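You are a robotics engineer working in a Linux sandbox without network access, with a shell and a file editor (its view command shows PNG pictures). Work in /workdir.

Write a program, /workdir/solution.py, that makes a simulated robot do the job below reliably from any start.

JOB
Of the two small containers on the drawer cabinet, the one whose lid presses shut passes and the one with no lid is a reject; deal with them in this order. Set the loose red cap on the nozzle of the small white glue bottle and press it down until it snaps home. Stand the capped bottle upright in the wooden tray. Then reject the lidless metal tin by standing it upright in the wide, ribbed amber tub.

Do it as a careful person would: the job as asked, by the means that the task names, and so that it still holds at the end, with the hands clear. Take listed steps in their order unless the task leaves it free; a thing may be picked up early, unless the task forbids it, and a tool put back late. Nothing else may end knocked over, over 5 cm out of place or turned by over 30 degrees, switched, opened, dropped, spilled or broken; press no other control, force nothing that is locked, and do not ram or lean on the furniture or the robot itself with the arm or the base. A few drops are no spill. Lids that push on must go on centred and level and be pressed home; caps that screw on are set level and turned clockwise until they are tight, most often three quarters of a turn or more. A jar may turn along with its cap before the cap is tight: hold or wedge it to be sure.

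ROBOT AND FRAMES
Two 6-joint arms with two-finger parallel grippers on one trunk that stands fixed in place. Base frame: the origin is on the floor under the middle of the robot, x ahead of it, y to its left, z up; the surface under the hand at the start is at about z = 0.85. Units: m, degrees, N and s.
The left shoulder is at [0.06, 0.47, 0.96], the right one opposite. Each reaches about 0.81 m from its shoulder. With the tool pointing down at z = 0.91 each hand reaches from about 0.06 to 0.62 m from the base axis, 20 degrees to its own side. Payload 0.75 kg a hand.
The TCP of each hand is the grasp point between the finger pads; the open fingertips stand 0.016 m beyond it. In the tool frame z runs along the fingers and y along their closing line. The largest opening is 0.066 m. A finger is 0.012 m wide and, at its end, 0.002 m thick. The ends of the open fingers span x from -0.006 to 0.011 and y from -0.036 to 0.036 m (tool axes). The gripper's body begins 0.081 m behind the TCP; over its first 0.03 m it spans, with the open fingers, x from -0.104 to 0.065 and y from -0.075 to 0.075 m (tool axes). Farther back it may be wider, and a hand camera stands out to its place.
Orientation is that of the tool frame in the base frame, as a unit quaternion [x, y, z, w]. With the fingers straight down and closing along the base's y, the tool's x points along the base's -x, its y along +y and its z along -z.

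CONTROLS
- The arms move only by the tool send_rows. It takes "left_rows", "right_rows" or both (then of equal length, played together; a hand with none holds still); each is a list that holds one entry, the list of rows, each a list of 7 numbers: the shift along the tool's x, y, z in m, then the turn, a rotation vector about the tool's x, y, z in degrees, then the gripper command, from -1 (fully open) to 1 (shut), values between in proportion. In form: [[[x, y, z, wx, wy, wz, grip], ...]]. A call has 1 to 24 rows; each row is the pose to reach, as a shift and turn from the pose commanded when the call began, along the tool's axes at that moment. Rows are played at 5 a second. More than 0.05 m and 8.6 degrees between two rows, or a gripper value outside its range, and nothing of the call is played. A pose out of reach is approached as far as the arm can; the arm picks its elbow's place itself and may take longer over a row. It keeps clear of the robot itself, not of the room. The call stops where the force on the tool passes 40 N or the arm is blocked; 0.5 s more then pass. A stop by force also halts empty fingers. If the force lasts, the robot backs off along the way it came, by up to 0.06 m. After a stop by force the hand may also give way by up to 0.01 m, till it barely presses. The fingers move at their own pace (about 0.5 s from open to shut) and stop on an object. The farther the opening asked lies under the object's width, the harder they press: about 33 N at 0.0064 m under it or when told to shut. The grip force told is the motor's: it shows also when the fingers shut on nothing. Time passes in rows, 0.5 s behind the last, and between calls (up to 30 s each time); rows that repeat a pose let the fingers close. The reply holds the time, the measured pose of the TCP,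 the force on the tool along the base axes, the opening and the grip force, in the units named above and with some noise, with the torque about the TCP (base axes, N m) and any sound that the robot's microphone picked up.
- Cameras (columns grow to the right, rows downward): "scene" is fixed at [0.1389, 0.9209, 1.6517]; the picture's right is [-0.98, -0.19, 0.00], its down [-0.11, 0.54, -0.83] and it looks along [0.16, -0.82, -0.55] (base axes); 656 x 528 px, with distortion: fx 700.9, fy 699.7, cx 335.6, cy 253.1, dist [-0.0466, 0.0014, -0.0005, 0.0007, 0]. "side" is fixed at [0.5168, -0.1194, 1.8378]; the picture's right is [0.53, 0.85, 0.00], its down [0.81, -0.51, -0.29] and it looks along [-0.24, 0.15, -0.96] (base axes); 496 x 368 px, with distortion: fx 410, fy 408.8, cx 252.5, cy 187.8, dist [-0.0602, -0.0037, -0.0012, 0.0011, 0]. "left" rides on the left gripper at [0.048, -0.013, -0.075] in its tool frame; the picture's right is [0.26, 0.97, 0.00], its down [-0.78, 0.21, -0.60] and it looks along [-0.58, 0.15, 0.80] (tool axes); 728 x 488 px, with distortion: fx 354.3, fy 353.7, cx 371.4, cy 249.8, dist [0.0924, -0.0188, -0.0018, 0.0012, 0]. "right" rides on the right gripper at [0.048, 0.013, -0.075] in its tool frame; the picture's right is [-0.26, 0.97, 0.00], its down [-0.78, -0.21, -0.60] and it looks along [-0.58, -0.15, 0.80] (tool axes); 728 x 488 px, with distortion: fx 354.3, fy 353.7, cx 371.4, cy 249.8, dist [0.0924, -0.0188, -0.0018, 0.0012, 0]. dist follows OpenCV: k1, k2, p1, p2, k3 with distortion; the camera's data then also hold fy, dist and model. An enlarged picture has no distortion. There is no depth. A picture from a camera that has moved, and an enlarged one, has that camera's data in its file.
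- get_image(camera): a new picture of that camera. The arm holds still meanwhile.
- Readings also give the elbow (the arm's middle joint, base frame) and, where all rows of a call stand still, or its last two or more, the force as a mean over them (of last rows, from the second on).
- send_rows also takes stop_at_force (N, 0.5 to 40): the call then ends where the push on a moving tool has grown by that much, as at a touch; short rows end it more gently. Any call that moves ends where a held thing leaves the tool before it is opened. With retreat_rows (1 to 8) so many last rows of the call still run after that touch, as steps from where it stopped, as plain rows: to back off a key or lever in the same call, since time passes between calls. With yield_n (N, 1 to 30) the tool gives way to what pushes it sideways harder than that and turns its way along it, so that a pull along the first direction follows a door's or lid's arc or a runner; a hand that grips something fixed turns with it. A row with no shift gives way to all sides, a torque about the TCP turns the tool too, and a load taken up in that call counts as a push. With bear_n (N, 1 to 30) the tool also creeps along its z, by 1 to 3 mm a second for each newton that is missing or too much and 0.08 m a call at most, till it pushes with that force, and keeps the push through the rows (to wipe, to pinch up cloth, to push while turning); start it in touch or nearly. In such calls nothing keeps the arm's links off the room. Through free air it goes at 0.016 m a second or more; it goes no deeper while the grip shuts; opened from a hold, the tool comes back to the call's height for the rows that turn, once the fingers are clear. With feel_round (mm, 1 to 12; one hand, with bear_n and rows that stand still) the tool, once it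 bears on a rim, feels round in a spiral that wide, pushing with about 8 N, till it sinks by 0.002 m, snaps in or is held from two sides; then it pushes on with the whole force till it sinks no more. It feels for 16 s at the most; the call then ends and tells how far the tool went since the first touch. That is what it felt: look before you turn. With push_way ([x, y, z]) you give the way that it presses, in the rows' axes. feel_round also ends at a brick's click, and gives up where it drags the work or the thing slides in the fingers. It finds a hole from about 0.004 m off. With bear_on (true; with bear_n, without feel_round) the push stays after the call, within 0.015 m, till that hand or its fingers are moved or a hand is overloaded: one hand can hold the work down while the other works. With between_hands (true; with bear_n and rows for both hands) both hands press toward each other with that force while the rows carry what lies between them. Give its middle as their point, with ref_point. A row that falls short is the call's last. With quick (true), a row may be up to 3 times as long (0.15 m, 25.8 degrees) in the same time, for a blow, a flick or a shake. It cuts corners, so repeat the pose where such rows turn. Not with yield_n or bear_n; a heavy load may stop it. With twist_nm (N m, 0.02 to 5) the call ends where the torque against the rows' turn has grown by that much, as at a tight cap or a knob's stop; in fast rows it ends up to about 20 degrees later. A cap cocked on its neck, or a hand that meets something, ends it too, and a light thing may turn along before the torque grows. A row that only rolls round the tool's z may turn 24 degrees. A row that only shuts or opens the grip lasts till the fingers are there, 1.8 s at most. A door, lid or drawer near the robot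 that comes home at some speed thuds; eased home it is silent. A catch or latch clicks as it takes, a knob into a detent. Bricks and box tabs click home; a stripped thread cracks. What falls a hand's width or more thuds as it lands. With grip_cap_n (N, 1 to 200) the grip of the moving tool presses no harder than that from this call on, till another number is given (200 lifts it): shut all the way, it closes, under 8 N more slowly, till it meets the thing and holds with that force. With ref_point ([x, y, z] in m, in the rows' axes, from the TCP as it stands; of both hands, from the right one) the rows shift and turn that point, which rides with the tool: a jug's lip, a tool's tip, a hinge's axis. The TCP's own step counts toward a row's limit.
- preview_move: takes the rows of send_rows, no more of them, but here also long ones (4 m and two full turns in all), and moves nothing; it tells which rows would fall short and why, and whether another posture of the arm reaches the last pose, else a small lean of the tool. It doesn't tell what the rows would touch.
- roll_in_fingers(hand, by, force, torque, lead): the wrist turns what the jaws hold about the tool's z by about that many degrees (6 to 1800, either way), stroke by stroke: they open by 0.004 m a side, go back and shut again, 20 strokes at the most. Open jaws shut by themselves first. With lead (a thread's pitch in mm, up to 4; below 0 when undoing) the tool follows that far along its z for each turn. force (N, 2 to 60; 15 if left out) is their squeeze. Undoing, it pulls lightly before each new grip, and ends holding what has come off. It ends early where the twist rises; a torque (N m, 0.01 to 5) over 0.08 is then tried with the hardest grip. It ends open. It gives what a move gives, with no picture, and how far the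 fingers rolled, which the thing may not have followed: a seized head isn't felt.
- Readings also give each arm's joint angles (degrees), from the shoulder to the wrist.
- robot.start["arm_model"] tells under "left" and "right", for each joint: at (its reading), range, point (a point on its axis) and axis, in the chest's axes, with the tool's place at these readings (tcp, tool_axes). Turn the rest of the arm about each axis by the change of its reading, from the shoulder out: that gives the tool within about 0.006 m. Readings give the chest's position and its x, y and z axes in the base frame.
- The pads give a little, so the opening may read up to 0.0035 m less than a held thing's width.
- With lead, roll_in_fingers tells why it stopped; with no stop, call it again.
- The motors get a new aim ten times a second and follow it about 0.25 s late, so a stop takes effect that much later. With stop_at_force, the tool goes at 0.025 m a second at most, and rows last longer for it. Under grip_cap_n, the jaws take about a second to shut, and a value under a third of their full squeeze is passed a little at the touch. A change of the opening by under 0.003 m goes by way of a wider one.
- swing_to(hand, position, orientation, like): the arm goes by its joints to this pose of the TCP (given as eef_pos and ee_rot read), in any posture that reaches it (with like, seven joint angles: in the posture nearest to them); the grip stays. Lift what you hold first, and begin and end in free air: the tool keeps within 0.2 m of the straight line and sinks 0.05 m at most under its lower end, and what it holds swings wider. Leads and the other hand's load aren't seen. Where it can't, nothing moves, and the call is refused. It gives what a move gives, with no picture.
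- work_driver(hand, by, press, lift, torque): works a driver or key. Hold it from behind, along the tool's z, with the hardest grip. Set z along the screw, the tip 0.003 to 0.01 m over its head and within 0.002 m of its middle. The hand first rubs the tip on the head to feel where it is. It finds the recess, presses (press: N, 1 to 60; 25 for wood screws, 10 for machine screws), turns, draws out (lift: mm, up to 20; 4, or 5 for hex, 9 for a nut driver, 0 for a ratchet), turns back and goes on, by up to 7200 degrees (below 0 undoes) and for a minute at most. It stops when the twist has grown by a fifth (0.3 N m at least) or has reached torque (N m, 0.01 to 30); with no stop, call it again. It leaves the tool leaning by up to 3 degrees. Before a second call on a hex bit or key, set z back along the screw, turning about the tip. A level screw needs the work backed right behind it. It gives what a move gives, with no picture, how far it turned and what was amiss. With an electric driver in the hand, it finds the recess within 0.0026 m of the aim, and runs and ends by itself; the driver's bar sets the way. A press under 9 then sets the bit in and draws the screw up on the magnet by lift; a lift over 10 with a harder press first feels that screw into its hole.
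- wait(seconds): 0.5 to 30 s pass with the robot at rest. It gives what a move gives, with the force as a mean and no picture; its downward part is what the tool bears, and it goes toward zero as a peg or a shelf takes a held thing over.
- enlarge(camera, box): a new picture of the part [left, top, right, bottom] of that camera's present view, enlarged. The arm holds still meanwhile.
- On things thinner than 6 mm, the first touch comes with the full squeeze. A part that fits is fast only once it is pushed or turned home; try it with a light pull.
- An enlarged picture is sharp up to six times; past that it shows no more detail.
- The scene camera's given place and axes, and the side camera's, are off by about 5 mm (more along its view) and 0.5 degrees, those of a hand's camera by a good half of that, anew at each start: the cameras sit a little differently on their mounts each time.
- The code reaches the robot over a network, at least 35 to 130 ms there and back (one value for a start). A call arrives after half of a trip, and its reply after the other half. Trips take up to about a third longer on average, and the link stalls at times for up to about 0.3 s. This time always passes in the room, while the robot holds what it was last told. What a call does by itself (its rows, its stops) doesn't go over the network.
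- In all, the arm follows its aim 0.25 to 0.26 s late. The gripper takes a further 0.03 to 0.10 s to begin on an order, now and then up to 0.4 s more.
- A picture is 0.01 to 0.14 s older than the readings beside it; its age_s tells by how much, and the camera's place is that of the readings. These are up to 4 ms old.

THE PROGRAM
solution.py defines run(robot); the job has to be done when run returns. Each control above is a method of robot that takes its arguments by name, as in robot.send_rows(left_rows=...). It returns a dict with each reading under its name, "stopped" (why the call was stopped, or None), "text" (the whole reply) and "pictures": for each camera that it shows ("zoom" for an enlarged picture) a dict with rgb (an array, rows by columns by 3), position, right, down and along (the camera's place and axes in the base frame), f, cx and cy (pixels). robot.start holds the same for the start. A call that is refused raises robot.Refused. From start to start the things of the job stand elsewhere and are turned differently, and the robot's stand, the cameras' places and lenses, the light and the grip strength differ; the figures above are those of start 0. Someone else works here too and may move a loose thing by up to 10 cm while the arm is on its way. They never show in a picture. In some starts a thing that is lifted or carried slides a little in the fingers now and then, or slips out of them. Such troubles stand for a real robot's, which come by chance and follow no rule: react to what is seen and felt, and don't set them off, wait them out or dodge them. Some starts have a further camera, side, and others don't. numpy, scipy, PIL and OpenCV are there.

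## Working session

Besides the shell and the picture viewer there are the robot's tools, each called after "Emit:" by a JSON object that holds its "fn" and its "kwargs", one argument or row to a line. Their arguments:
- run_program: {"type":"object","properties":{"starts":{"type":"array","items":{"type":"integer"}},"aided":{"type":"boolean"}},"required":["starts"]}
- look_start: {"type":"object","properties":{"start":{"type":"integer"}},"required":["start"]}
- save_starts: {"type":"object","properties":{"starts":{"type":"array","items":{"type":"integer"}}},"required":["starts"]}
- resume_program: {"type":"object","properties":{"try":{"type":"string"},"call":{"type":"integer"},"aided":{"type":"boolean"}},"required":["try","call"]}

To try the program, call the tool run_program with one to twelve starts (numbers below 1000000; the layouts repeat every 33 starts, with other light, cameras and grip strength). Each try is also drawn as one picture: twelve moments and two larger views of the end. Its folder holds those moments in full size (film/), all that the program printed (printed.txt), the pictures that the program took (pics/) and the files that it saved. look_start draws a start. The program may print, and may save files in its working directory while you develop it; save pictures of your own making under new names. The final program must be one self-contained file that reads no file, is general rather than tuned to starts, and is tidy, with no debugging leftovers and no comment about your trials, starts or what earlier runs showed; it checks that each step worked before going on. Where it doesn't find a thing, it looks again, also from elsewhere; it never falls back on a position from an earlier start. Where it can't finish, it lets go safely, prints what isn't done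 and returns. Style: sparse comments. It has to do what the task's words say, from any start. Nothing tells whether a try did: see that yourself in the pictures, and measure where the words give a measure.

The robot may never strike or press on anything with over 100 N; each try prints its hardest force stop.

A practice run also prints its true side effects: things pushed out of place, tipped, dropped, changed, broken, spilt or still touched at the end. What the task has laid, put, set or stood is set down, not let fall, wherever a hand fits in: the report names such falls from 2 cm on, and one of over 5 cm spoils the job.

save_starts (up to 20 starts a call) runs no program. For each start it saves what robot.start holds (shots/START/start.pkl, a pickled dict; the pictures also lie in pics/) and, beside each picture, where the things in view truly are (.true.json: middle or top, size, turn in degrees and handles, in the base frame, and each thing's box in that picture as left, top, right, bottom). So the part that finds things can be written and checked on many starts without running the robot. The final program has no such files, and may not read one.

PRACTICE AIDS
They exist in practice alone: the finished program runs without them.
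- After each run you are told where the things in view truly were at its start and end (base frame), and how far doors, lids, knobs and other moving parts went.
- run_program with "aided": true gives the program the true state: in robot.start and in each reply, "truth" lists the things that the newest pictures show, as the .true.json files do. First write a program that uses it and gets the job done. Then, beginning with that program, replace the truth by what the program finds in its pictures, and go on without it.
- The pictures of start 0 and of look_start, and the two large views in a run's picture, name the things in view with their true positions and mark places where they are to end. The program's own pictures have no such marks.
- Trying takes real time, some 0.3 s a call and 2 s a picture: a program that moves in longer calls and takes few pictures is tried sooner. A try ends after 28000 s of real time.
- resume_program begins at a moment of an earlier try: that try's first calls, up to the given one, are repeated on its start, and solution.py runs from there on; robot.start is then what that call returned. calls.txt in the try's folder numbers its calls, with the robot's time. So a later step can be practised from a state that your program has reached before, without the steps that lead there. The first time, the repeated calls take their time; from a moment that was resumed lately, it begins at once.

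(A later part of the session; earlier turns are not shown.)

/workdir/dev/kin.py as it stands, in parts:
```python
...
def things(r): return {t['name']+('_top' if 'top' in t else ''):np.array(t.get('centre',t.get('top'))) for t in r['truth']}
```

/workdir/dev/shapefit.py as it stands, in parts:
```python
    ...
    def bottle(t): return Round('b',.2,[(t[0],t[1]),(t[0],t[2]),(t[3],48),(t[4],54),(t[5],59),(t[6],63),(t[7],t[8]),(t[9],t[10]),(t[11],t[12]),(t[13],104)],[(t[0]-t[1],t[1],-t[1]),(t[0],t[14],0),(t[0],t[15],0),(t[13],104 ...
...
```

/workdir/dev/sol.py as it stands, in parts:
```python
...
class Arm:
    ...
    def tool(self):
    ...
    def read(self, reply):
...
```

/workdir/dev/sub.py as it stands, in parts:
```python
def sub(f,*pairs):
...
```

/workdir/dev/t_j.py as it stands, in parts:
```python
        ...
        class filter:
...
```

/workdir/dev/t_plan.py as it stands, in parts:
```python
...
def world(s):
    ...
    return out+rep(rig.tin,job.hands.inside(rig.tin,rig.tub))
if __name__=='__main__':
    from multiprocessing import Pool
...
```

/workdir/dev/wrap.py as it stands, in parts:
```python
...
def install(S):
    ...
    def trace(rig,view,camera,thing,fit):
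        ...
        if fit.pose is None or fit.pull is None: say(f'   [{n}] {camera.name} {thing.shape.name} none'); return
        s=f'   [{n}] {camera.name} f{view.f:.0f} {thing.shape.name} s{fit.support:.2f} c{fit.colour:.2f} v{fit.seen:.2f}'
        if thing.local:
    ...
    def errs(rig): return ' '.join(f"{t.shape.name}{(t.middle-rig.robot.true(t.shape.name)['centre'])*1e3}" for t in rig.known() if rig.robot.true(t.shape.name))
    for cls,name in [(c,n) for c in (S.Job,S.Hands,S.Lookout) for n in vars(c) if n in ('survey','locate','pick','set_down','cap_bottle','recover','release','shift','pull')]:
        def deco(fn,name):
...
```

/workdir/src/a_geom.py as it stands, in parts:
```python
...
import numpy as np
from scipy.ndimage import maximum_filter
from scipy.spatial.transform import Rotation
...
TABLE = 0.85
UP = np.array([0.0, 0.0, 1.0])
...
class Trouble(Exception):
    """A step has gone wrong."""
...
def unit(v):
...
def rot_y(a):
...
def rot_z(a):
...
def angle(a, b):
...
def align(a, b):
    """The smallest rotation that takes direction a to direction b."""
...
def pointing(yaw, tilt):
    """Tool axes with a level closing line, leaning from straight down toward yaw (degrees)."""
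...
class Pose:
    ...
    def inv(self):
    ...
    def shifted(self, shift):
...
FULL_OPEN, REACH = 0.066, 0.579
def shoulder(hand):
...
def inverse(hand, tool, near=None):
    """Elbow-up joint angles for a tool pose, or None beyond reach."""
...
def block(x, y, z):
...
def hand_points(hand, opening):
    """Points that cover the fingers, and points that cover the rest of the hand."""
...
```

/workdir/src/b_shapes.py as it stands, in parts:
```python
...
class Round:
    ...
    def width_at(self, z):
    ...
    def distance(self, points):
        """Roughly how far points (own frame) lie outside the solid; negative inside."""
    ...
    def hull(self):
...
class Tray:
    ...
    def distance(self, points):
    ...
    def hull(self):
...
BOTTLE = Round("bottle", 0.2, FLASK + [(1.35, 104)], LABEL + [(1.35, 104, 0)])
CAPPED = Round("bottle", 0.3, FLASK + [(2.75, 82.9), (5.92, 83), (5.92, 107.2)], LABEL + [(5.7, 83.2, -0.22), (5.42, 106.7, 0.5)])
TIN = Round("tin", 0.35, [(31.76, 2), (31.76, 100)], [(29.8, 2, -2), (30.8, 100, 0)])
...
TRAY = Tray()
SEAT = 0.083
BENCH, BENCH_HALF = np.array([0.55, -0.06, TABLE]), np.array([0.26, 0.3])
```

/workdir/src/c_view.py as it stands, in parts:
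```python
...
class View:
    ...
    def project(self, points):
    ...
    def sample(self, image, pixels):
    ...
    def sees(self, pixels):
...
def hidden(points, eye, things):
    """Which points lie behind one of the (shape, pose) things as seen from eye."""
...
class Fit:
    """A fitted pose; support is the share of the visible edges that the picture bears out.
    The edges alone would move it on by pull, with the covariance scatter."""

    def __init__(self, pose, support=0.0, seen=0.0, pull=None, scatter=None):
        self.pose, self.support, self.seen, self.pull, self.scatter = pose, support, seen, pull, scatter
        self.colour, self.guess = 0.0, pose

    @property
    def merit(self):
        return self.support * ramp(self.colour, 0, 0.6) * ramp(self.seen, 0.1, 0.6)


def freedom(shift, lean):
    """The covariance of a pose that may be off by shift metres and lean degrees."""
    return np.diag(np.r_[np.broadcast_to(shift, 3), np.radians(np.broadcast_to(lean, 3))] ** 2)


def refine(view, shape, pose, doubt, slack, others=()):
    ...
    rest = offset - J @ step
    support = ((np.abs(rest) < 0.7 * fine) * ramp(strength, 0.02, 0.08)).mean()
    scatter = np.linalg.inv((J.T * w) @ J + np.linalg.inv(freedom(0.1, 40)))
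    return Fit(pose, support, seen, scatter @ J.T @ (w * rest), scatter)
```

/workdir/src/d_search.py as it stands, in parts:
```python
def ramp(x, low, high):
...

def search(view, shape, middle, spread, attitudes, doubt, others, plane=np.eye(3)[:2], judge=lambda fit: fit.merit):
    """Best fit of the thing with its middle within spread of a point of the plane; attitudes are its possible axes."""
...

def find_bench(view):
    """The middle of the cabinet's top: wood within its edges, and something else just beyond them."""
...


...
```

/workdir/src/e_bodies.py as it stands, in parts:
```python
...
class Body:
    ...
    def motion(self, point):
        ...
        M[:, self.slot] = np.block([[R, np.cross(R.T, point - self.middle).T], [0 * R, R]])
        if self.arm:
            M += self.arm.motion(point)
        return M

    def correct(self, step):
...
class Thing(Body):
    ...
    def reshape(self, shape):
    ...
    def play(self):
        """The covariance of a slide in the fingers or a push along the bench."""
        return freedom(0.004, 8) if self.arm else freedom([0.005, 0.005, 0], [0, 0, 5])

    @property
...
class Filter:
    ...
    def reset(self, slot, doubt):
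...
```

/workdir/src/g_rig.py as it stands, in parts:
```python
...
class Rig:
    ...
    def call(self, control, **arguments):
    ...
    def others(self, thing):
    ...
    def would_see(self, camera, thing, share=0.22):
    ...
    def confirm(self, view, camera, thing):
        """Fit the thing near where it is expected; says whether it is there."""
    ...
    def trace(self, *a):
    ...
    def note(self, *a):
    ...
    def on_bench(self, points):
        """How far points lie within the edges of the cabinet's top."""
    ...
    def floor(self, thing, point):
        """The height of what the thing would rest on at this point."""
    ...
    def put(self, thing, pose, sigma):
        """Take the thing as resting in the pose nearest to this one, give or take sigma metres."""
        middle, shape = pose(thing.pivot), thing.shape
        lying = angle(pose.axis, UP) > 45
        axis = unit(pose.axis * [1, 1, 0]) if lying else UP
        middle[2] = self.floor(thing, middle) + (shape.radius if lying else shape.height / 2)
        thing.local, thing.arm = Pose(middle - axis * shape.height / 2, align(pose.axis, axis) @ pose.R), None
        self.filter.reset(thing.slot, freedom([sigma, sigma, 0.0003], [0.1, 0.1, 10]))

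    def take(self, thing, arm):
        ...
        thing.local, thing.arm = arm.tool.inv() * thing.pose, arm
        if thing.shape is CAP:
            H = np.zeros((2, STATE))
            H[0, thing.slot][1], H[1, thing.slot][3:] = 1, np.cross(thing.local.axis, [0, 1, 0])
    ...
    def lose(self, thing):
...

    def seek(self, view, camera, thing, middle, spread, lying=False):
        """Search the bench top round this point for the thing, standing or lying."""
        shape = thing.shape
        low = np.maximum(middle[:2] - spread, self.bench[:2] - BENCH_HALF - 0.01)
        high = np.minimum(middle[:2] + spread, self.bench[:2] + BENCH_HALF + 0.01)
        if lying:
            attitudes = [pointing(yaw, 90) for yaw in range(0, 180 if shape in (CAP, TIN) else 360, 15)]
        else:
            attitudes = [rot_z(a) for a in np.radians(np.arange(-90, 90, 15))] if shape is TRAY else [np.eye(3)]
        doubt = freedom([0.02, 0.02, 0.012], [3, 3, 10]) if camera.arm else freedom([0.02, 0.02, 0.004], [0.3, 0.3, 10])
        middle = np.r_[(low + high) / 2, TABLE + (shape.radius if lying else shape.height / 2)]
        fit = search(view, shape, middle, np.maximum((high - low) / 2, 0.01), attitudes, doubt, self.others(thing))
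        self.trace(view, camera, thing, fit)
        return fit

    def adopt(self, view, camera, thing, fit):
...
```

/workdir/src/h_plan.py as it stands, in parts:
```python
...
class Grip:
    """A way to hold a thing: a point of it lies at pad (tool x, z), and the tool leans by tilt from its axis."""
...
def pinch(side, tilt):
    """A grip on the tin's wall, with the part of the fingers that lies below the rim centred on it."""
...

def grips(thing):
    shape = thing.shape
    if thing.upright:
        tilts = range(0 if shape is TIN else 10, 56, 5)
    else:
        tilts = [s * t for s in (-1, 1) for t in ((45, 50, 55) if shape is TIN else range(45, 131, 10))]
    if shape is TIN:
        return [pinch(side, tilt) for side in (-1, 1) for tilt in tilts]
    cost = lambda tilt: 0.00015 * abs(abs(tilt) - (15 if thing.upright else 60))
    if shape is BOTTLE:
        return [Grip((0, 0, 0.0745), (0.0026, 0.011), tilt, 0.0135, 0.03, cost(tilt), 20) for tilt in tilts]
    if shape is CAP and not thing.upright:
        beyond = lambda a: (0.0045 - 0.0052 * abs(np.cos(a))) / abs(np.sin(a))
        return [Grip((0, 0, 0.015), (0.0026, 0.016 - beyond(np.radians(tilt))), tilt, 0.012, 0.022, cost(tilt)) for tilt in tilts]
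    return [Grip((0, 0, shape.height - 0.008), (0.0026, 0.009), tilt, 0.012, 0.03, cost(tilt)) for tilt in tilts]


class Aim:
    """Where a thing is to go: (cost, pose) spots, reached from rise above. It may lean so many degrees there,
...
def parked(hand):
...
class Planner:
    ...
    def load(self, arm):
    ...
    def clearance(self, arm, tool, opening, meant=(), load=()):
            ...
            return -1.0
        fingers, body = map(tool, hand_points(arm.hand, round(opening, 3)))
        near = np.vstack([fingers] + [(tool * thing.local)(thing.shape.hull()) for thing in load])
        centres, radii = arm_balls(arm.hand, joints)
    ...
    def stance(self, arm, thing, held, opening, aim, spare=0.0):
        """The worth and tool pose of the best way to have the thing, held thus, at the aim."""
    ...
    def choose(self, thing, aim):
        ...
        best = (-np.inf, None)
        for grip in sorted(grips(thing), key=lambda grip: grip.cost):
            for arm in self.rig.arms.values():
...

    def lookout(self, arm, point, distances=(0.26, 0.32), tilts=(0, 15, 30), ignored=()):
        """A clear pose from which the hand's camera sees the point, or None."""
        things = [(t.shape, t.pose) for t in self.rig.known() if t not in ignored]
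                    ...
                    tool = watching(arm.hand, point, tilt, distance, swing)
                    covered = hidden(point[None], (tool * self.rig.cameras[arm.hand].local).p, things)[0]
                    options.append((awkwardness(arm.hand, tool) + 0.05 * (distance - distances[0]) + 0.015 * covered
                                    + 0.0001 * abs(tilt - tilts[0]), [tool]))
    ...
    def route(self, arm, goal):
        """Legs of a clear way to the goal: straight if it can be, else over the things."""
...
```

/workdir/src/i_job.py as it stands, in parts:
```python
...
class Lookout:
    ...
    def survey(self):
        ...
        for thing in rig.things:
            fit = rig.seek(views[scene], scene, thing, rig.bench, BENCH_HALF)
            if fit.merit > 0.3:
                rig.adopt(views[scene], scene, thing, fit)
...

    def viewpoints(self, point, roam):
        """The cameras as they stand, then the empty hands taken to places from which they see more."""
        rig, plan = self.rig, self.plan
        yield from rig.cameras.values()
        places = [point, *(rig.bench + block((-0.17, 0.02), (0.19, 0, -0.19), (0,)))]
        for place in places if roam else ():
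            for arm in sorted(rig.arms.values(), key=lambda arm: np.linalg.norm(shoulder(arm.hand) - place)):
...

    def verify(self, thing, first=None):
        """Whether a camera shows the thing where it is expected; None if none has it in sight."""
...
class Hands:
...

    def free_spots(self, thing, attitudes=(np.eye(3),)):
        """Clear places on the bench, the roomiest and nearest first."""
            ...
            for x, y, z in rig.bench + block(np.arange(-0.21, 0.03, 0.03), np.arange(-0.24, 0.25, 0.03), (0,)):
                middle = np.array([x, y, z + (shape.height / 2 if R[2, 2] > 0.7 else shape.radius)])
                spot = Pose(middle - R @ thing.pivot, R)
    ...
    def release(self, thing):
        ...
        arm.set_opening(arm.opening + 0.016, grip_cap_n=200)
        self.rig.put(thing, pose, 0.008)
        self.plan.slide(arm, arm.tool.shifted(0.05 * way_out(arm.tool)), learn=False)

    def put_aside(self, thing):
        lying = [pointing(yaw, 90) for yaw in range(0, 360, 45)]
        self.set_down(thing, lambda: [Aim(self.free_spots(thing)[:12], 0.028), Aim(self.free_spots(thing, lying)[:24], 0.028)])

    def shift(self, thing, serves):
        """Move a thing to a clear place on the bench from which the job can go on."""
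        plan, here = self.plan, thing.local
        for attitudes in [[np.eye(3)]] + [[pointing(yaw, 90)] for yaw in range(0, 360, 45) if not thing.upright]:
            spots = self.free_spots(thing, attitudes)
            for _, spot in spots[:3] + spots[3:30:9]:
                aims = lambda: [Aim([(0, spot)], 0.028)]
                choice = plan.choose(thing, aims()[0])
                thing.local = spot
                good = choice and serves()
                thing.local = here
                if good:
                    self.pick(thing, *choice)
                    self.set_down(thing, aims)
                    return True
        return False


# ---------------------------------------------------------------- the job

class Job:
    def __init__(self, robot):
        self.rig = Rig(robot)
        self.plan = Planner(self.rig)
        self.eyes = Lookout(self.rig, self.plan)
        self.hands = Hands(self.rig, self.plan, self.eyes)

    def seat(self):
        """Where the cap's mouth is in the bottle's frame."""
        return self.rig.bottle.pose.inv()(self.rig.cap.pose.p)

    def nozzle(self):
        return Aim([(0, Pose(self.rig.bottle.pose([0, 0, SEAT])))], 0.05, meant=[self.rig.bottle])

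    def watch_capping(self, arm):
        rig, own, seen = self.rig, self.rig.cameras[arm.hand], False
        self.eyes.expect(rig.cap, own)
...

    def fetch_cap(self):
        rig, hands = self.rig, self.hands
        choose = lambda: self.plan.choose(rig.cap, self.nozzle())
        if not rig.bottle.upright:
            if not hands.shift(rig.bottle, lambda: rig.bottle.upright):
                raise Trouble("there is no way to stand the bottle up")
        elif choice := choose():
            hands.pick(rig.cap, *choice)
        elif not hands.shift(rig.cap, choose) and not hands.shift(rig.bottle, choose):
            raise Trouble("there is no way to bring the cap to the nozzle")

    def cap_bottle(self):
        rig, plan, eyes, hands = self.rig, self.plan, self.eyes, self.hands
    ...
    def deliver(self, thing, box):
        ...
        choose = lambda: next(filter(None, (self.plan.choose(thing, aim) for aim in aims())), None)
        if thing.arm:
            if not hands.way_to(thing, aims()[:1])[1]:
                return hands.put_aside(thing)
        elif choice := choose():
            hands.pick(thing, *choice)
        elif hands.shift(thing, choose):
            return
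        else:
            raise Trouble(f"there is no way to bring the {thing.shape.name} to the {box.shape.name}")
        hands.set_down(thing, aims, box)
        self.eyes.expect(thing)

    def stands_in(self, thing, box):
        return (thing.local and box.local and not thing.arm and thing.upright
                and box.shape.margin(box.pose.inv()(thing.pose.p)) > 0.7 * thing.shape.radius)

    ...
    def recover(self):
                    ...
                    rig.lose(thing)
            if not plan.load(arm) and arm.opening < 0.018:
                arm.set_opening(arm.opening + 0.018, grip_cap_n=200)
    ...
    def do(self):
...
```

View /workdir/v/a.png

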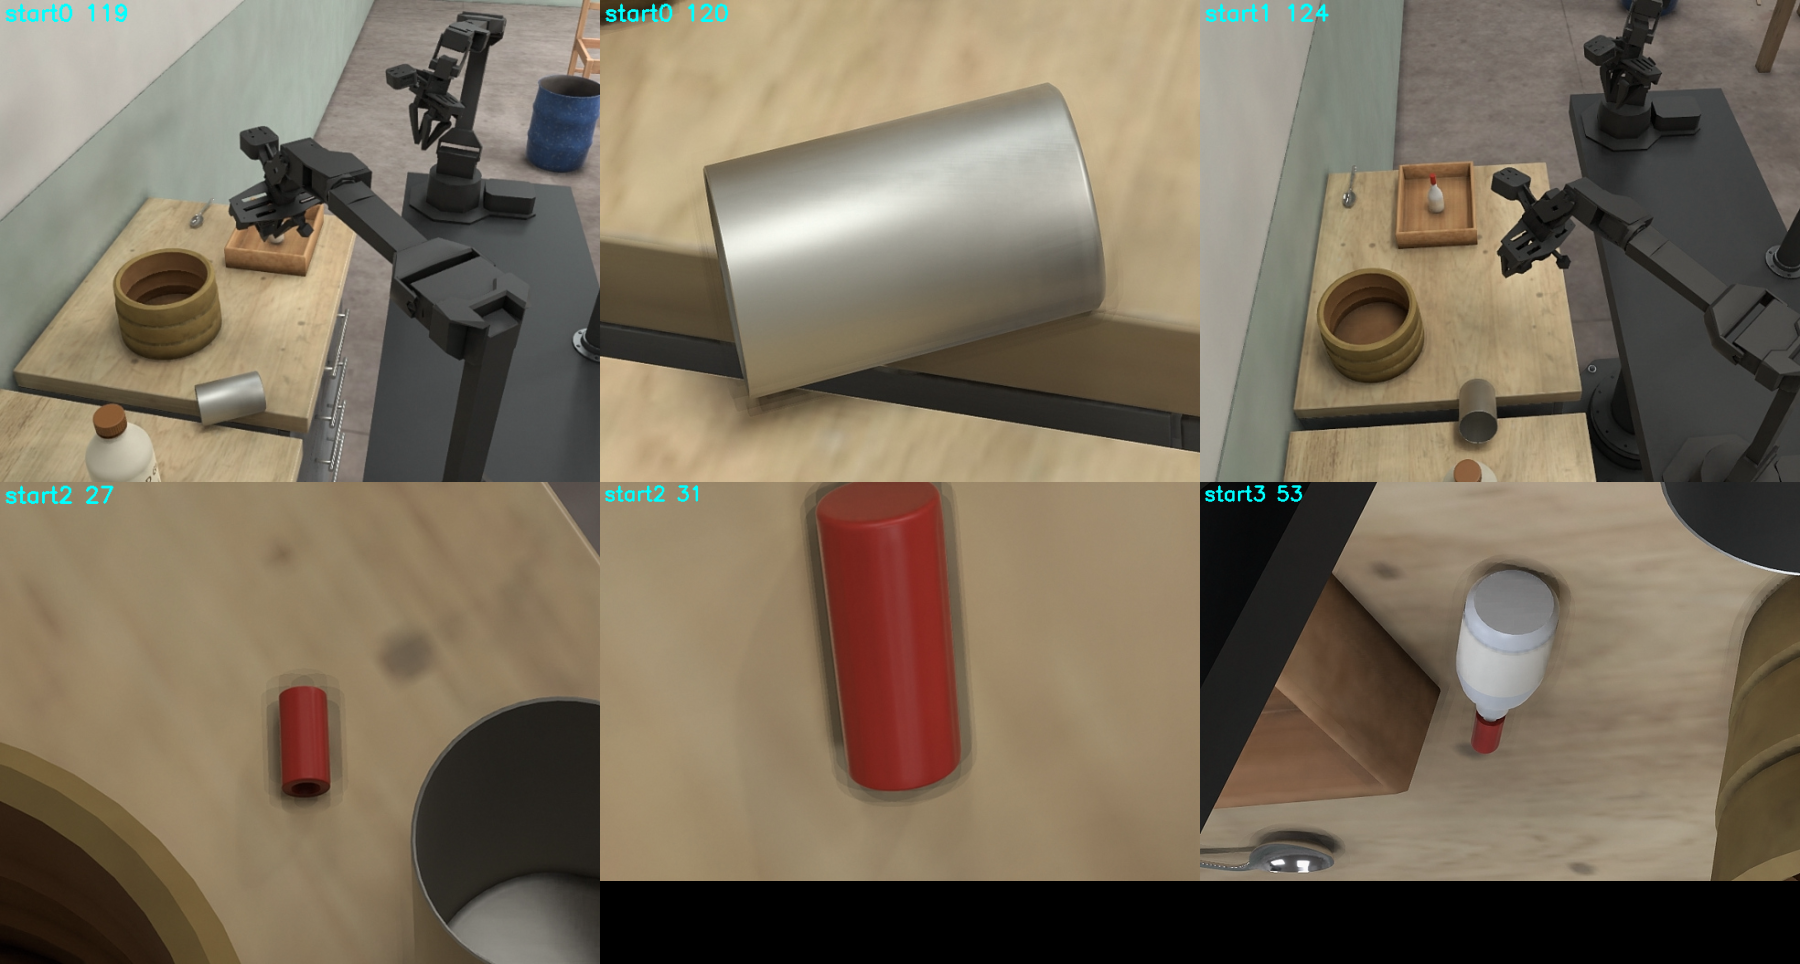

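```bash
cd /workdir && cp -r src src_old4 && export OMP_NUM_THREADS=1 && python - <<'E'
import sys; sys.path.insert(0,'dev')
from sub import sub
sub('c_view.py',
'''    """A fitted pose; support is the share of the visible edges that the picture bears out.
    The edges alone would move it on by pull, with the covariance scatter."""

    def __init__(self, pose, support=0.0, seen=0.0, pull=None, scatter=None):
        self.pose, self.support, self.seen, self.pull, self.scatter = pose, support, seen, pull, scatter
        self.colour, self.guess = 0.0, pose
''','''    """A fitted pose; support is the share of the visible edges that the picture bears out, and firm is that share
    in the weakest direction. The edges alone would move it on by pull, with the covariance scatter."""

    def __init__(self, pose, support=0.0, firm=0.0, seen=0.0, pull=None, scatter=None):
        self.pose, self.support, self.firm, self.seen, self.pull, self.scatter = pose, support, firm, seen, pull, scatter
        self.colour, self.guess = 0.0, pose
''',
'''    support = ((np.abs(rest) < 0.7 * fine) * ramp(strength, 0.02, 0.08)).mean()
''','''    borne = (np.abs(rest) < 0.7 * fine) * ramp(strength, 0.02, 0.08)
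    firm = eigvalsh((normals.T * borne) @ normals, normals.T @ normals + 0.03 * len(points) * np.eye(2))[0]
''',
'return Fit(pose, support, seen, scatter','return Fit(pose, borne.mean(), firm, seen, scatter')
sub('a_geom.py','from scipy.ndimage','from scipy.linalg import eigvalsh\nfrom scipy.ndimage')
sub('d_search.py',
'''def find_bench(view):''','''def attitudes_of(shape, lying):
    if lying:
        return [pointing(yaw, 90) for yaw in range(0, 180 if shape in (CAP, TIN) else 360, 10)]
    return [rot_z(a) for a in np.radians(np.arange(-90, 90, 15))] if shape is TRAY else [np.eye(3)]


def unevenness(view, shape, pose, height):
    """How much the light varies over the end at this height: a closed end is even, a mouth is not."""
    disc = block(*[np.linspace(-0.8, 0.8, 13) * shape.radius] * 2, (height,))
    pixels = view.project(pose(disc[np.hypot(disc[:, 0], disc[:, 1]) <= 0.8 * shape.radius]))
    return np.ptp(np.percentile(view.sample(view.colour[..., 2], pixels), (8, 92)))


def find_bench(view):''')
sub('e_bodies.py',
'''        return freedom(0.004, 8) if self.arm else freedom([0.005, 0.005, 0], [0, 0, 5])
''','''        if self.arm:
            return freedom(0.004, 8)
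        return freedom([0.005, 0.005, 0], [0, 0, 5]) if self.upright else freedom([0.005, 0.005, 0.002], [2, 2, 5])
''')
sub('g_rig.py',
'''        lying = angle(pose.axis, UP) > 45
        axis = unit(pose.axis * [1, 1, 0]) if lying else UP
        middle[2] = self.floor(thing, middle) + (shape.radius if lying else shape.height / 2)
        thing.local, thing.arm = Pose(middle - axis * shape.height / 2, align(pose.axis, axis) @ pose.R), None
        self.filter.reset(thing.slot, freedom([sigma, sigma, 0.0003], [0.1, 0.1, 10]))
''','''        if lies(pose.R):
            R = pointing(np.degrees(np.arctan2(pose.axis[1], pose.axis[0])), 90)
            doubt = freedom([sigma, sigma, 0.1 * shape.radius], [3, 3, 10])
        else:
            R = align(pose.axis, np.sign(pose.axis[2]) * UP) @ pose.R
            doubt = freedom([sigma, sigma, 0.0003], [0.1, 0.1, 10])
        middle[2] = self.floor(thing, middle) + rest_height(shape, R)
        thing.local, thing.arm = Pose(middle - R @ thing.pivot, R), None
        self.filter.reset(thing.slot, doubt)
''',
'''        if thing.shape is CAP:
            H =''','''        if thing.shape is CAP or not thing.upright:
            H =''',
'''    def seek(self, view, camera, thing, middle, spread, lying=False):
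        """Search the bench top round this point for the thing, standing or lying."""
        shape = thing.shape
        low = np.maximum(middle[:2] - spread, self.bench[:2] - BENCH_HALF - 0.01)
        high = np.minimum(middle[:2] + spread, self.bench[:2] + BENCH_HALF + 0.01)
        if lying:
            attitudes = [pointing(yaw, 90) for yaw in range(0, 180 if shape in (CAP, TIN) else 360, 15)]
        else:
            attitudes = [rot_z(a) for a in np.radians(np.arange(-90, 90, 15))] if shape is TRAY else [np.eye(3)]
        doubt = freedom([0.02, 0.02, 0.012], [3, 3, 10]) if camera.arm else freedom([0.02, 0.02, 0.004], [0.3, 0.3, 10])
        middle = np.r_[(low + high) / 2, TABLE + (shape.radius if lying else shape.height / 2)]
        fit = search(view, shape, middle, np.maximum((high - low) / 2, 0.01), attitudes, doubt, self.others(thing))
        self.trace(view, camera, thing, fit)
        return fit
''','''    def seek(self, view, camera, thing, middle, spread, attitudes):
        """Search the bench top round this point for the thing; a lying one may have rolled onto the next table."""
        lying = lies(attitudes[0])
        low = np.maximum(middle[:2] - spread, self.bench[:2] - BENCH_HALF - 0.01)
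        high = np.minimum(middle[:2] + spread, self.bench[:2] + BENCH_HALF + [0.01, 0.12 if lying else 0.01])
        lean = 3 if camera.arm or lying else 0.3
        doubt = freedom([0.02, 0.02, 0.012 if camera.arm else 0.004], [lean, lean, 10])
        middle = np.r_[(low + high) / 2, TABLE + rest_height(thing.shape, attitudes[0])]
        if np.max(spread) < 0.05:
            middle[2] += self.floor(thing, middle) - TABLE
        fit = search(view, thing.shape, middle, np.maximum((high - low) / 2, 0.01), attitudes, doubt, self.others(thing))
        self.trace(view, camera, thing, fit)
        return fit
''')
sub('c_view.py','''        return self.support * ramp(self.colour, 0, 0.6) * ramp(self.seen, 0.1, 0.6)
''','''        return self.support * ramp(self.colour, 0, 0.6) * ramp(self.seen, 0.1, 0.6)

    @property
    def credit(self):
        """The merit of a find, which two long edges alone do not make."""
        return self.merit * ramp(self.firm, 0.1, 0.4)
''')
sub('d_search.py','judge=lambda fit: fit.merit):','judge=lambda fit: fit.credit):')
sub('b_shapes.py','''BENCH, BENCH_HALF = np.array([0.55, -0.06, TABLE]), np.array([0.26, 0.3])
''','''BENCH, BENCH_HALF = np.array([0.55, -0.06, TABLE]), np.array([0.26, 0.3])


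def lies(R):
    return abs(R[2, 2]) < 0.7


def rest_height(shape, R):
    """How high the middle of a thing is over what it rests on."""
    return shape.radius if lies(R) else shape.height / 2
''')
sub('h_plan.py',
'''def grips(thing):
    shape = thing.shape
    if thing.upright:
        tilts = range(0 if shape is TIN else 10, 56, 5)
    else:
        tilts = [s * t for s in (-1, 1) for t in ((45, 50, 55) if shape is TIN else range(45, 131, 10))]
    if shape is TIN:
        return [pinch(side, tilt) for side in (-1, 1) for tilt in tilts]
    cost = lambda tilt: 0.00015 * abs(abs(tilt) - (15 if thing.upright else 60))
    if shape is BOTTLE:
        return [Grip((0, 0, 0.0745), (0.0026, 0.011), tilt, 0.0135, 0.03, cost(tilt), 20) for tilt in tilts]
    if shape is CAP and not thing.upright:
        beyond = lambda a: (0.0045 - 0.0052 * abs(np.cos(a))) / abs(np.sin(a))
        return [Grip((0, 0, 0.015), (0.0026, 0.016 - beyond(np.radians(tilt))), tilt, 0.012, 0.022, cost(tilt)) for tilt in tilts]
    return [Grip((0, 0, shape.height - 0.008), (0.0026, 0.009), tilt, 0.012, 0.03, cost(tilt)) for tilt in tilts]
''','''def across(shape, height, tilt):
    """A grip across a fallen thing, with the fingertips kept off the bench."""
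    width, a = 2 * shape.width_at(height), np.radians(abs(tilt))
    beyond = min((shape.radius - 0.0014 - 0.0052 * abs(np.cos(a))) / np.sin(a), 0.008)
    return Grip((0, 0, height), (0.0026, 0.016 - beyond), tilt, width, min(width + 0.014, FULL_OPEN),
                0.0001 * abs(abs(tilt) - 60) + 0.002 * (tilt < 0), 200 if width < 0.013 else 20)


def grips(thing):
    shape = thing.shape
    if not thing.upright:
        heights = {CAP: (0.015, 0.008), BOTTLE: (0.072, 0.03), CAPPED: (0.096, 0.034), TIN: (0.078, 0.05, 0.022)}[shape]
        return [across(shape, height, side * tilt) for height in heights for side in (-1, 1)
                for tilt in (40, 50, 60, 75, 90, 105, 120, 135)]
    if shape is TIN:
        return [pinch(side, tilt) for side in (-1, 1) for tilt in range(0, 56, 5)]
    tilts, cost = range(10, 56, 5), lambda tilt: 0.00015 * abs(tilt - 15)
    if shape is BOTTLE:
        return [Grip((0, 0, 0.0745), (0.0026, 0.011), tilt, 0.0135, 0.03, cost(tilt), 20) for tilt in tilts]
    return [Grip((0, 0, shape.height - 0.008), (0.0026, 0.009), tilt, 0.012, 0.03, cost(tilt)) for tilt in tilts]
''',
'''hand_points(arm.hand, round(opening, 3)))
        near''','''hand_points(arm.hand, round(min(opening, FULL_OPEN), 3)))
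        near''',
'''    def lookout(self, arm, point, distances=(0.26, 0.32), tilts=(0, 15, 30), ignored=()):
        """A clear pose from which the hand's camera sees the point, or None."""''',
'''    def lookout(self, arm, point, distances=(0.26, 0.32), tilts=(0, 15, 30), ignored=(), axis=UP):
        """A clear pose from which the hand's camera sees the point, somewhat along the axis, or None."""''',
'''                    covered = hidden(point[None], (tool * self.rig.cameras[arm.hand].local).p, things)[0]
''','''                    eye = (tool * self.rig.cameras[arm.hand].local).p
                    covered = hidden(point[None], eye, things)[0] + max(1 - abs(unit(eye - point) @ axis) / 0.45, 0) * lies(align(UP, axis))
''')
sub('i_job.py',
'''rig.seek(views[scene], scene, thing, rig.bench, BENCH_HALF)
            if fit.merit > 0.3:''','''rig.seek(views[scene], scene, thing, rig.bench, BENCH_HALF, attitudes_of(thing.shape, False))
            if fit.credit > 0.3:''')
s=open('src/i_job.py').read()
a=s.index('    def viewpoints('); b=s.index('    def verify(')
s=s[:a]+'''    def visit(self, point, **wishes):
        """Take an empty hand's camera to a place from which it sees the point; gives that camera, or None."""
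        rig, plan = self.rig, self.plan
        for arm in sorted(rig.arms.values(), key=lambda arm: np.linalg.norm(shoulder(arm.hand) - point)):
            if not plan.load(arm):
                plan.make_way(arm)
                if tool := plan.lookout(arm, point, **wishes):
                    plan.travel(arm, tool)
                    return rig.cameras[arm.hand]

    def viewpoints(self, point, roam):
        """The cameras as they stand, then the empty hands taken to places from which they see more."""
        rig = self.rig
        yield from rig.cameras.values()
        places = [point, *(box.middle for box in (rig.tub, rig.tray) if box.local),
                  *(rig.bench + block((-0.17, 0.02), (0.19, 0, -0.19), (0,)))]
        for place in places if roam else ():
            if camera := self.visit(np.r_[place[:2], TABLE + 0.03], distances=(0.34, 0.4)):
                yield camera
                yield rig.cameras["scene"]

    def spot(self, view, camera, thing, middle, spread, lying):
        """Search this picture for the thing, and take what an enlarged one bears out."""
        rig = self.rig
        fit = rig.seek(view, camera, thing, middle, spread, attitudes_of(thing.shape, lying))
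        if fit.credit > 0.3:
            rig.put(thing, fit.pose, 0.01)
            closer = rig.view(camera, [thing])
            fit = rig.seek(closer, camera, thing, fit.pose(thing.pivot), 0.02, [thing.pose.R])
            if fit.support > 0.6 and fit.credit > 0.35:
                rig.adopt(closer, camera, thing, fit)
                if not (lying or thing.fallen) or self.inspect(thing):
                    return True
            thing.local = None
        return False

    def inspect(self, thing):
        """See from close by and from elsewhere how a fallen thing rests; says whether that has become clear."""
        rig, shape = self.rig, thing.shape
        for _ in range(3):
            near = self.visit(thing.middle, tilts=(15, 0, 30, -15), ignored=[thing], axis=thing.pose.axis)
            views = {camera: rig.view(camera, [thing]) for camera in rig.cameras.values()
                     if camera is near or rig.would_see(camera, thing, 0.5)}
            fits = max(({camera: rig.seek(view, camera, thing, thing.middle, 0.025, attitudes_of(shape, lying))
                         for camera, view in views.items()} for lying in (False, True)),
                       key=lambda fits: sum(fit.credit for fit in fits.values()))
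            found = [camera for camera, fit in fits.items() if fit.support > 0.6 and fit.credit > 0.25]
            if not found:
                return False
            best = max(found, key=lambda camera: fits[camera].support + 0.2 * (camera is near))
            rig.adopt(views[best], best, thing, fits[best])
            there = [best] + [camera for camera in views if camera is not best and rig.confirm(views[camera], camera, thing)]
            if len(there) < min(len(views), 2):
                return False
            if shape not in (CAP, TIN) or self.tell_ends(thing, [views[camera] for camera in there]):
                return True
        return False

    def tell_ends(self, thing, views):
        """Turn the thing's model so that its mouth is where the pictures show it; says whether they do."""
        shape, pose, votes = thing.shape, thing.pose, []
        for view in views:
            for way, height in ((-1, 0.0), (1, shape.height)):
                end = pose(height * UP)
                facing = way * unit(view.pose.p - end) @ pose.axis
                if facing > 0.25 and view.sees(view.project(end)) and not hidden(end[None], view.pose.p, self.rig.others(thing))[0]:
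                    mouth = np.clip(np.log(unevenness(view, shape, pose, height) / 0.2 + 1e-3), -1, 1)
                    votes.append(facing * mouth * way * (1 if shape is TIN else -1))
                    self.rig.note("end", way, facing, unevenness(view, shape, pose, height), view.f)
        if sum(votes) < 0:
            thing.local = pose * Pose(shape.height * UP, rot_y(np.pi))
        return abs(sum(votes)) > 0.1

    def locate(self, thing, roam=True):
        """Search for a thing that is not where it was; says whether it is found."""
        rig = self.rig
        rig.lose(thing)
        everywhere = (rig.bench, BENCH_HALF + 0.12)
        areas = [everywhere] if thing.last is None else [(thing.last, 0.13), everywhere]
        for count, camera in enumerate(self.viewpoints(areas[0][0], roam)):
            view = rig.view(camera)
            may_lie = thing not in (rig.tub, rig.tray) and (thing.fallen or count >= len(rig.cameras))
            for area in areas if roam else areas[:1]:
                if any(self.spot(view, camera, thing, *area, lying) for lying in (False, True)[:1 + may_lie]):
                    return True
        return False

'''+s[b:]
a=s.index('    def put_aside('); b=s.index('# ---------------------------------------------------------------- the job')
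s=s[:a]+'''    def put_aside(self, thing):
        self.set_down(thing, lambda: (Aim(self.free_spots(thing, attitudes, drop)[:24], 0.028) for drop in (0, 0.008, 0.016)
                                      for attitudes in ([np.eye(3)], attitudes_of(BOTTLE, True)[::6])))

    def shift(self, thing, serves, attitudes=(np.eye(3),)):
        """Move a thing to a clear place on the bench from which the job can go on; says whether there is one."""
        here, good = thing.local, []
        for R in attitudes:
            spots = self.free_spots(thing, [R])
            for cost, spot in spots[:2] + spots[2:34:8]:
                thing.local = spot
                good += [(cost, spot)] if serves() else []
                thing.local = here
            if choice := good and self.plan.choose(thing, Aim(good, 0.028)):
                self.pick(thing, *choice)
                self.set_down(thing, lambda: [Aim(good, 0.028)])
                return True
        return False

    def stand_up(self, thing):
        """Stand a fallen thing on the bench, or else lay it with its top toward the robot, so that the next try can."""
        standing = lambda: Aim(self.free_spots(thing)[:40:4], 0.028)
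        choose = lambda: self.plan.choose(thing, standing())
        if choice := choose():
            self.pick(thing, *choice)
            self.set_down(thing, lambda: [standing()])
        elif not self.shift(thing, choose, [pointing(yaw, 90) for yaw in (135, 225, 180)]):
            raise Trouble(f"there is no way to stand the {thing.shape.name} up")

    def fetch(self, thing, choose):
        """Pick the thing in the way that choose gives, or else stand it up or move it; says whether it is held."""
        if choice := choose():
            self.pick(thing, *choice)
        elif not thing.upright:
            self.stand_up(thing)
        elif not self.shift(thing, choose):
            raise Trouble(f"there is no way to bring the {thing.shape.name} to its place")
        return bool(thing.arm)


'''+s[b:]
open('src/i_job.py','w').write(s)
sub('i_job.py',
'''    def free_spots(self, thing, attitudes=(np.eye(3),)):''','''    def free_spots(self, thing, attitudes=(np.eye(3),), drop=0.0):''',
'''z + (shape.height / 2 if R[2, 2] > 0.7 else shape.radius)])''','''z + drop + rest_height(shape, R)])''',
'''        self.rig.put(thing, pose, 0.008)
''','''        self.rig.put(thing, pose, 0.008)
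        thing.fallen = False
''',
'''    def fetch_cap(self):
        rig, hands = self.rig, self.hands
        choose = lambda: self.plan.choose(rig.cap, self.nozzle())
        if not rig.bottle.upright:
            if not hands.shift(rig.bottle, lambda: rig.bottle.upright):
                raise Trouble("there is no way to stand the bottle up")
        elif choice := choose():
            hands.pick(rig.cap, *choice)
        elif not hands.shift(rig.cap, choose) and not hands.shift(rig.bottle, choose):
            raise Trouble("there is no way to bring the cap to the nozzle")
''','''    def fetch_cap(self):
        rig, hands = self.rig, self.hands
        choose = lambda: self.plan.choose(rig.cap, self.nozzle())
        capping = lambda: any(self.plan.stance(arm, rig.cap, grip.held, grip.opening, self.nozzle(), 0.004)[1]
                              for grip in standing_grips(CAP) for arm in rig.arms.values())
        if not rig.bottle.upright:
            hands.stand_up(rig.bottle)
        elif capping():
            hands.fetch(rig.cap, choose)
        elif not hands.shift(rig.bottle, capping):
            raise Trouble("there is no way to the nozzle")
''',
'''        if thing.arm:
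            if not hands.way_to(thing, aims()[:1])[1]:
                return hands.put_aside(thing)
        elif choice := choose():
            hands.pick(thing, *choice)
        elif hands.shift(thing, choose):
            return
        else:
            raise Trouble(f"there is no way to bring the {thing.shape.name} to the {box.shape.name}")
        hands.set_down(thing, aims, box)
        self.eyes.expect(thing)
''','''        if thing.arm and not hands.way_to(thing, aims()[:1])[1]:
            hands.put_aside(thing)
        elif thing.arm or hands.fetch(thing, choose):
            hands.set_down(thing, aims, box)
            self.eyes.expect(thing)
''',
'''not thing.arm and thing.upright
''','''not thing.arm and not thing.fallen and thing.upright
''',
'''            if not plan.load(arm) and arm.opening < 0.018:''','''            if not plan.load(arm) and arm.grip == 1:''',
'''        rig, plan = self.rig, self.plan
        for arm in rig.arms.values():
            for thing in plan.load(arm):''','''        rig, plan = self.rig, self.plan
        rig.call("wait", seconds=2)
        for arm in rig.arms.values():
            for thing in plan.load(arm):''')
sub('h_plan.py','''def grips(thing):
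    shape = thing.shape
    if not thing.upright:
        heights = {CAP: (0.015, 0.008), BOTTLE: (0.072, 0.03), CAPPED: (0.096, 0.034), TIN: (0.078, 0.05, 0.022)}[shape]
        return [across(shape, height, side * tilt) for height in heights for side in (-1, 1)
                for tilt in (40, 50, 60, 75, 90, 105, 120, 135)]
    if shape is TIN:''','''def fallen_grips(shape):
    heights = {CAP: (0.015, 0.008), BOTTLE: (0.072, 0.03), CAPPED: (0.096, 0.034), TIN: (0.078, 0.05, 0.022)}[shape]
    return [across(shape, height, side * tilt) for height in heights for side in (-1, 1)
            for tilt in (40, 50, 60, 75, 90, 105, 120, 135)]


def standing_grips(shape):
    if shape is TIN:''',
'''sorted(grips(thing), key''','''sorted((standing_grips if thing.upright else fallen_grips)(thing.shape), key''')
sub('dev/wrap.py',"s{fit.support:.2f} c","s{fit.support:.2f}/{fit.firm:.2f} c","'release','shift','pull'","'release','shift','pull','inspect','stand_up','put_aside'")
E
sh dev/build.sh; cat > dev/t_fall.py <<'E'
"""t_fall.py kind n: can random lying poses be recovered (plan only)"""
from viz import *; import time,sol,sys
sys.argv=[sys.argv[0],'0.579']+sys.argv[1:]
from t_plan import world
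kind=sys.argv[2]
def one(k):
    rng=np.random.default_rng(k); s=k%23; job,rig=world(s); t0=time.time(); H=job.hands; steps=[]
    if kind!='cap':
        rig.bottle.reshape(CAPPED); rig.things.remove(rig.cap)
    if kind=='tin': rig.put(rig.bottle,Pose(rig.tray.pose.p),.001)
    thing=getattr(rig,kind); p0=thing.pose.p
    while 1:
        R=pointing(rng.uniform(0,360),90); m=p0+np.r_[rng.normal(0,.06,2),thing.shape.radius]
        if k%8==7: m=rig.tub.pose.p+np.r_[rng.normal(0,.015,2),.03] if kind=='tin' else rig.tray.pose.p+np.r_[rng.normal(0,.04,2),.03]
        rig.put(thing,Pose(m-R@thing.pivot,R),.001); hull=thing.pose(thing.shape.hull())
        if min(o.distance(p.inv()(hull)).min() for o,p in rig.others(thing))>-0.0005 and rig.on_bench(thing.middle)>0.01: break
    out=f'{k:2d} {(thing.middle*1e3)[:2].round()} yaw {np.degrees(np.arctan2(*thing.pose.axis[1::-1])):4.0f}'
    def pick(t,arm,grip,tool):
        steps.append(f'{arm.hand[0]} z{(grip.held.inv().p[2]*1e3):.0f} t{angle(grip.held.axis,-UP):.0f}')
        arm.joints=inverse(arm.hand,tool.shifted(.02*UP)); arm.opening=grip.width; t.local,t.arm=grip.held,arm
    def down(t,aims,box=None):
        aim,st=H.way_to(t,aims()); arm=t.arm; spot=st*t.local
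        job.plan.route(arm,st.shifted(aim.rise*UP)); rig.put(t,spot,.001); steps.append(box.shape.name if box else 'up' if t.upright else 'lay')
    H.pick,H.set_down=pick,down; job.eyes.expect=lambda *a:None
    for arm in rig.arms.values(): arm.joints=inverse(arm.hand,parked(arm.hand))
    try:
        for _ in range(4):
            if kind=='cap':
                job.fetch_cap()
                if thing.arm: job.plan.route(thing.arm,H.way_to(thing,[job.nozzle()])[1].shifted(.05*UP)); steps.append('nozzle'); break
            else:
                box=rig.tub if kind=='tin' else rig.tray; job.deliver(thing,box)
                if job.stands_in(thing,box): break
        else: steps.append('LOOP')
    except Trouble as e: steps.append('FAIL '+str(e)[9:30])
    return out+' '+' '.join(steps)+f' {time.time()-t0:.0f}s'
if __name__=='__main__':
    from multiprocessing import Pool
    for l in Pool(2).imap(one,range(*map(int,sys.argv[3:])) if ',' not in sys.argv[3] else [int(x) for x in sys.argv[3].split(',') if x]): print(l,flush=True)
E
nproc; cd dev; timeout 560 python t_fall.py tin 24
```

```text
1
 0 [322. 194.] yaw -131 l z82 t40 tub 45s
 1 [462. 207.] yaw -176 l z86 t40 tub 66s
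 2 [315.  72.] yaw   94 l z82 t40 tub 63s
 3 [285. 141.] yaw -150 l z82 t40 tub 65s
 4 [325. -23.] yaw  -71 r z85 t50 tub 91s
 5 [379. 116.] yaw  103 l z82 t40 tub 43s
 6 [332. 219.] yaw  135 l z86 t40 tub 63s
 7 [660.  70.] yaw -135 FAIL no way to stand the t 84s
 8 [367. 140.] yaw  158 l z82 t40 tub 69s
 9 [329.  52.] yaw  -47 r z80 t60 up l z98 t30 tub 149s
10 [359.  73.] yaw  -16 r z83 t75 up l z100 t40 tub 139s
```

```bash
cd /workdir/dev && export OMP_NUM_THREADS=1 && sed -i 's/from multiprocessing import Pool/pass/; s/Pool(2).imap/map/' t_fall.py t_plan.py && timeout 300 python -m cProfile -s cumtime t_fall.py tin 0, | head -30 | cut -c1-130
```

```text
 0 [322. 194.] yaw -131 l z82 t40 tub 59s
         20259803 function calls (20242666 primitive calls) in 59.889 seconds

   Ordered by: cumulative time

   ncalls  tottime  percall  cumtime  percall filename:lineno(function)
    398/1    0.005    0.000   59.898   59.898 {built-in method builtins.exec}
        1    0.000    0.000   59.898   59.898 t_fall.py:1(<module>)
        1    0.000    0.000   59.123   59.123 t_fall.py:6(one)
        1    0.000    0.000   58.854   58.854 sol.py:1771(deliver)
      154    0.740    0.005   55.614    0.361 sol.py:1229(stance)
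        1    0.000    0.000   54.409   54.409 sol.py:1621(fetch)
        1    0.000    0.000   54.409   54.409 sol.py:1774(<lambda>)
  133/132    0.000    0.000   54.408    0.412 {built-in method builtins.next}
        2    0.000    0.000   54.406   27.203 sol.py:1774(<genexpr>)
        1    0.022    0.022   54.406   54.406 sol.py:1247(choose)
    14529    1.668    0.000   30.550    0.002 sol.py:1186(clearance)
      154    0.076    0.000   29.404    0.191 sol.py:1214(best)
    13956    0.078    0.000   29.307    0.002 sol.py:1245(<lambda>)
    18346    1.481    0.000   16.436    0.001 sol.py:147(within_reach)
   111188    5.980    0.000    7.932    0.000 sol.py:225(distance)
   593677    3.786    0.000    7.623    0.000 _linalg.py:2623(norm)
    73393    2.308    0.000    7.071    0.000 numeric.py:1556(cross)
    45039    3.531    0.000    6.986    0.000 sol.py:116(inverse)
    42331    2.892    0.000    6.334    0.000 sol.py:270(distance)
    29516    0.496    0.000    5.455    0.000 sol.py:1156(awkwardness)
   634180    5.310    0.000    5.310    0.000 {method 'reduce' of 'numpy.ufunc' objects}
        1    0.000    0.000    4.445    4.445 t_fall.py:21(down)
   220179    1.196    0.000    4.310    0.000 numeric.py:1482(moveaxis)
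    14683    0.529    0.000    4.019    0.000 sol.py:192(arm_balls)
```

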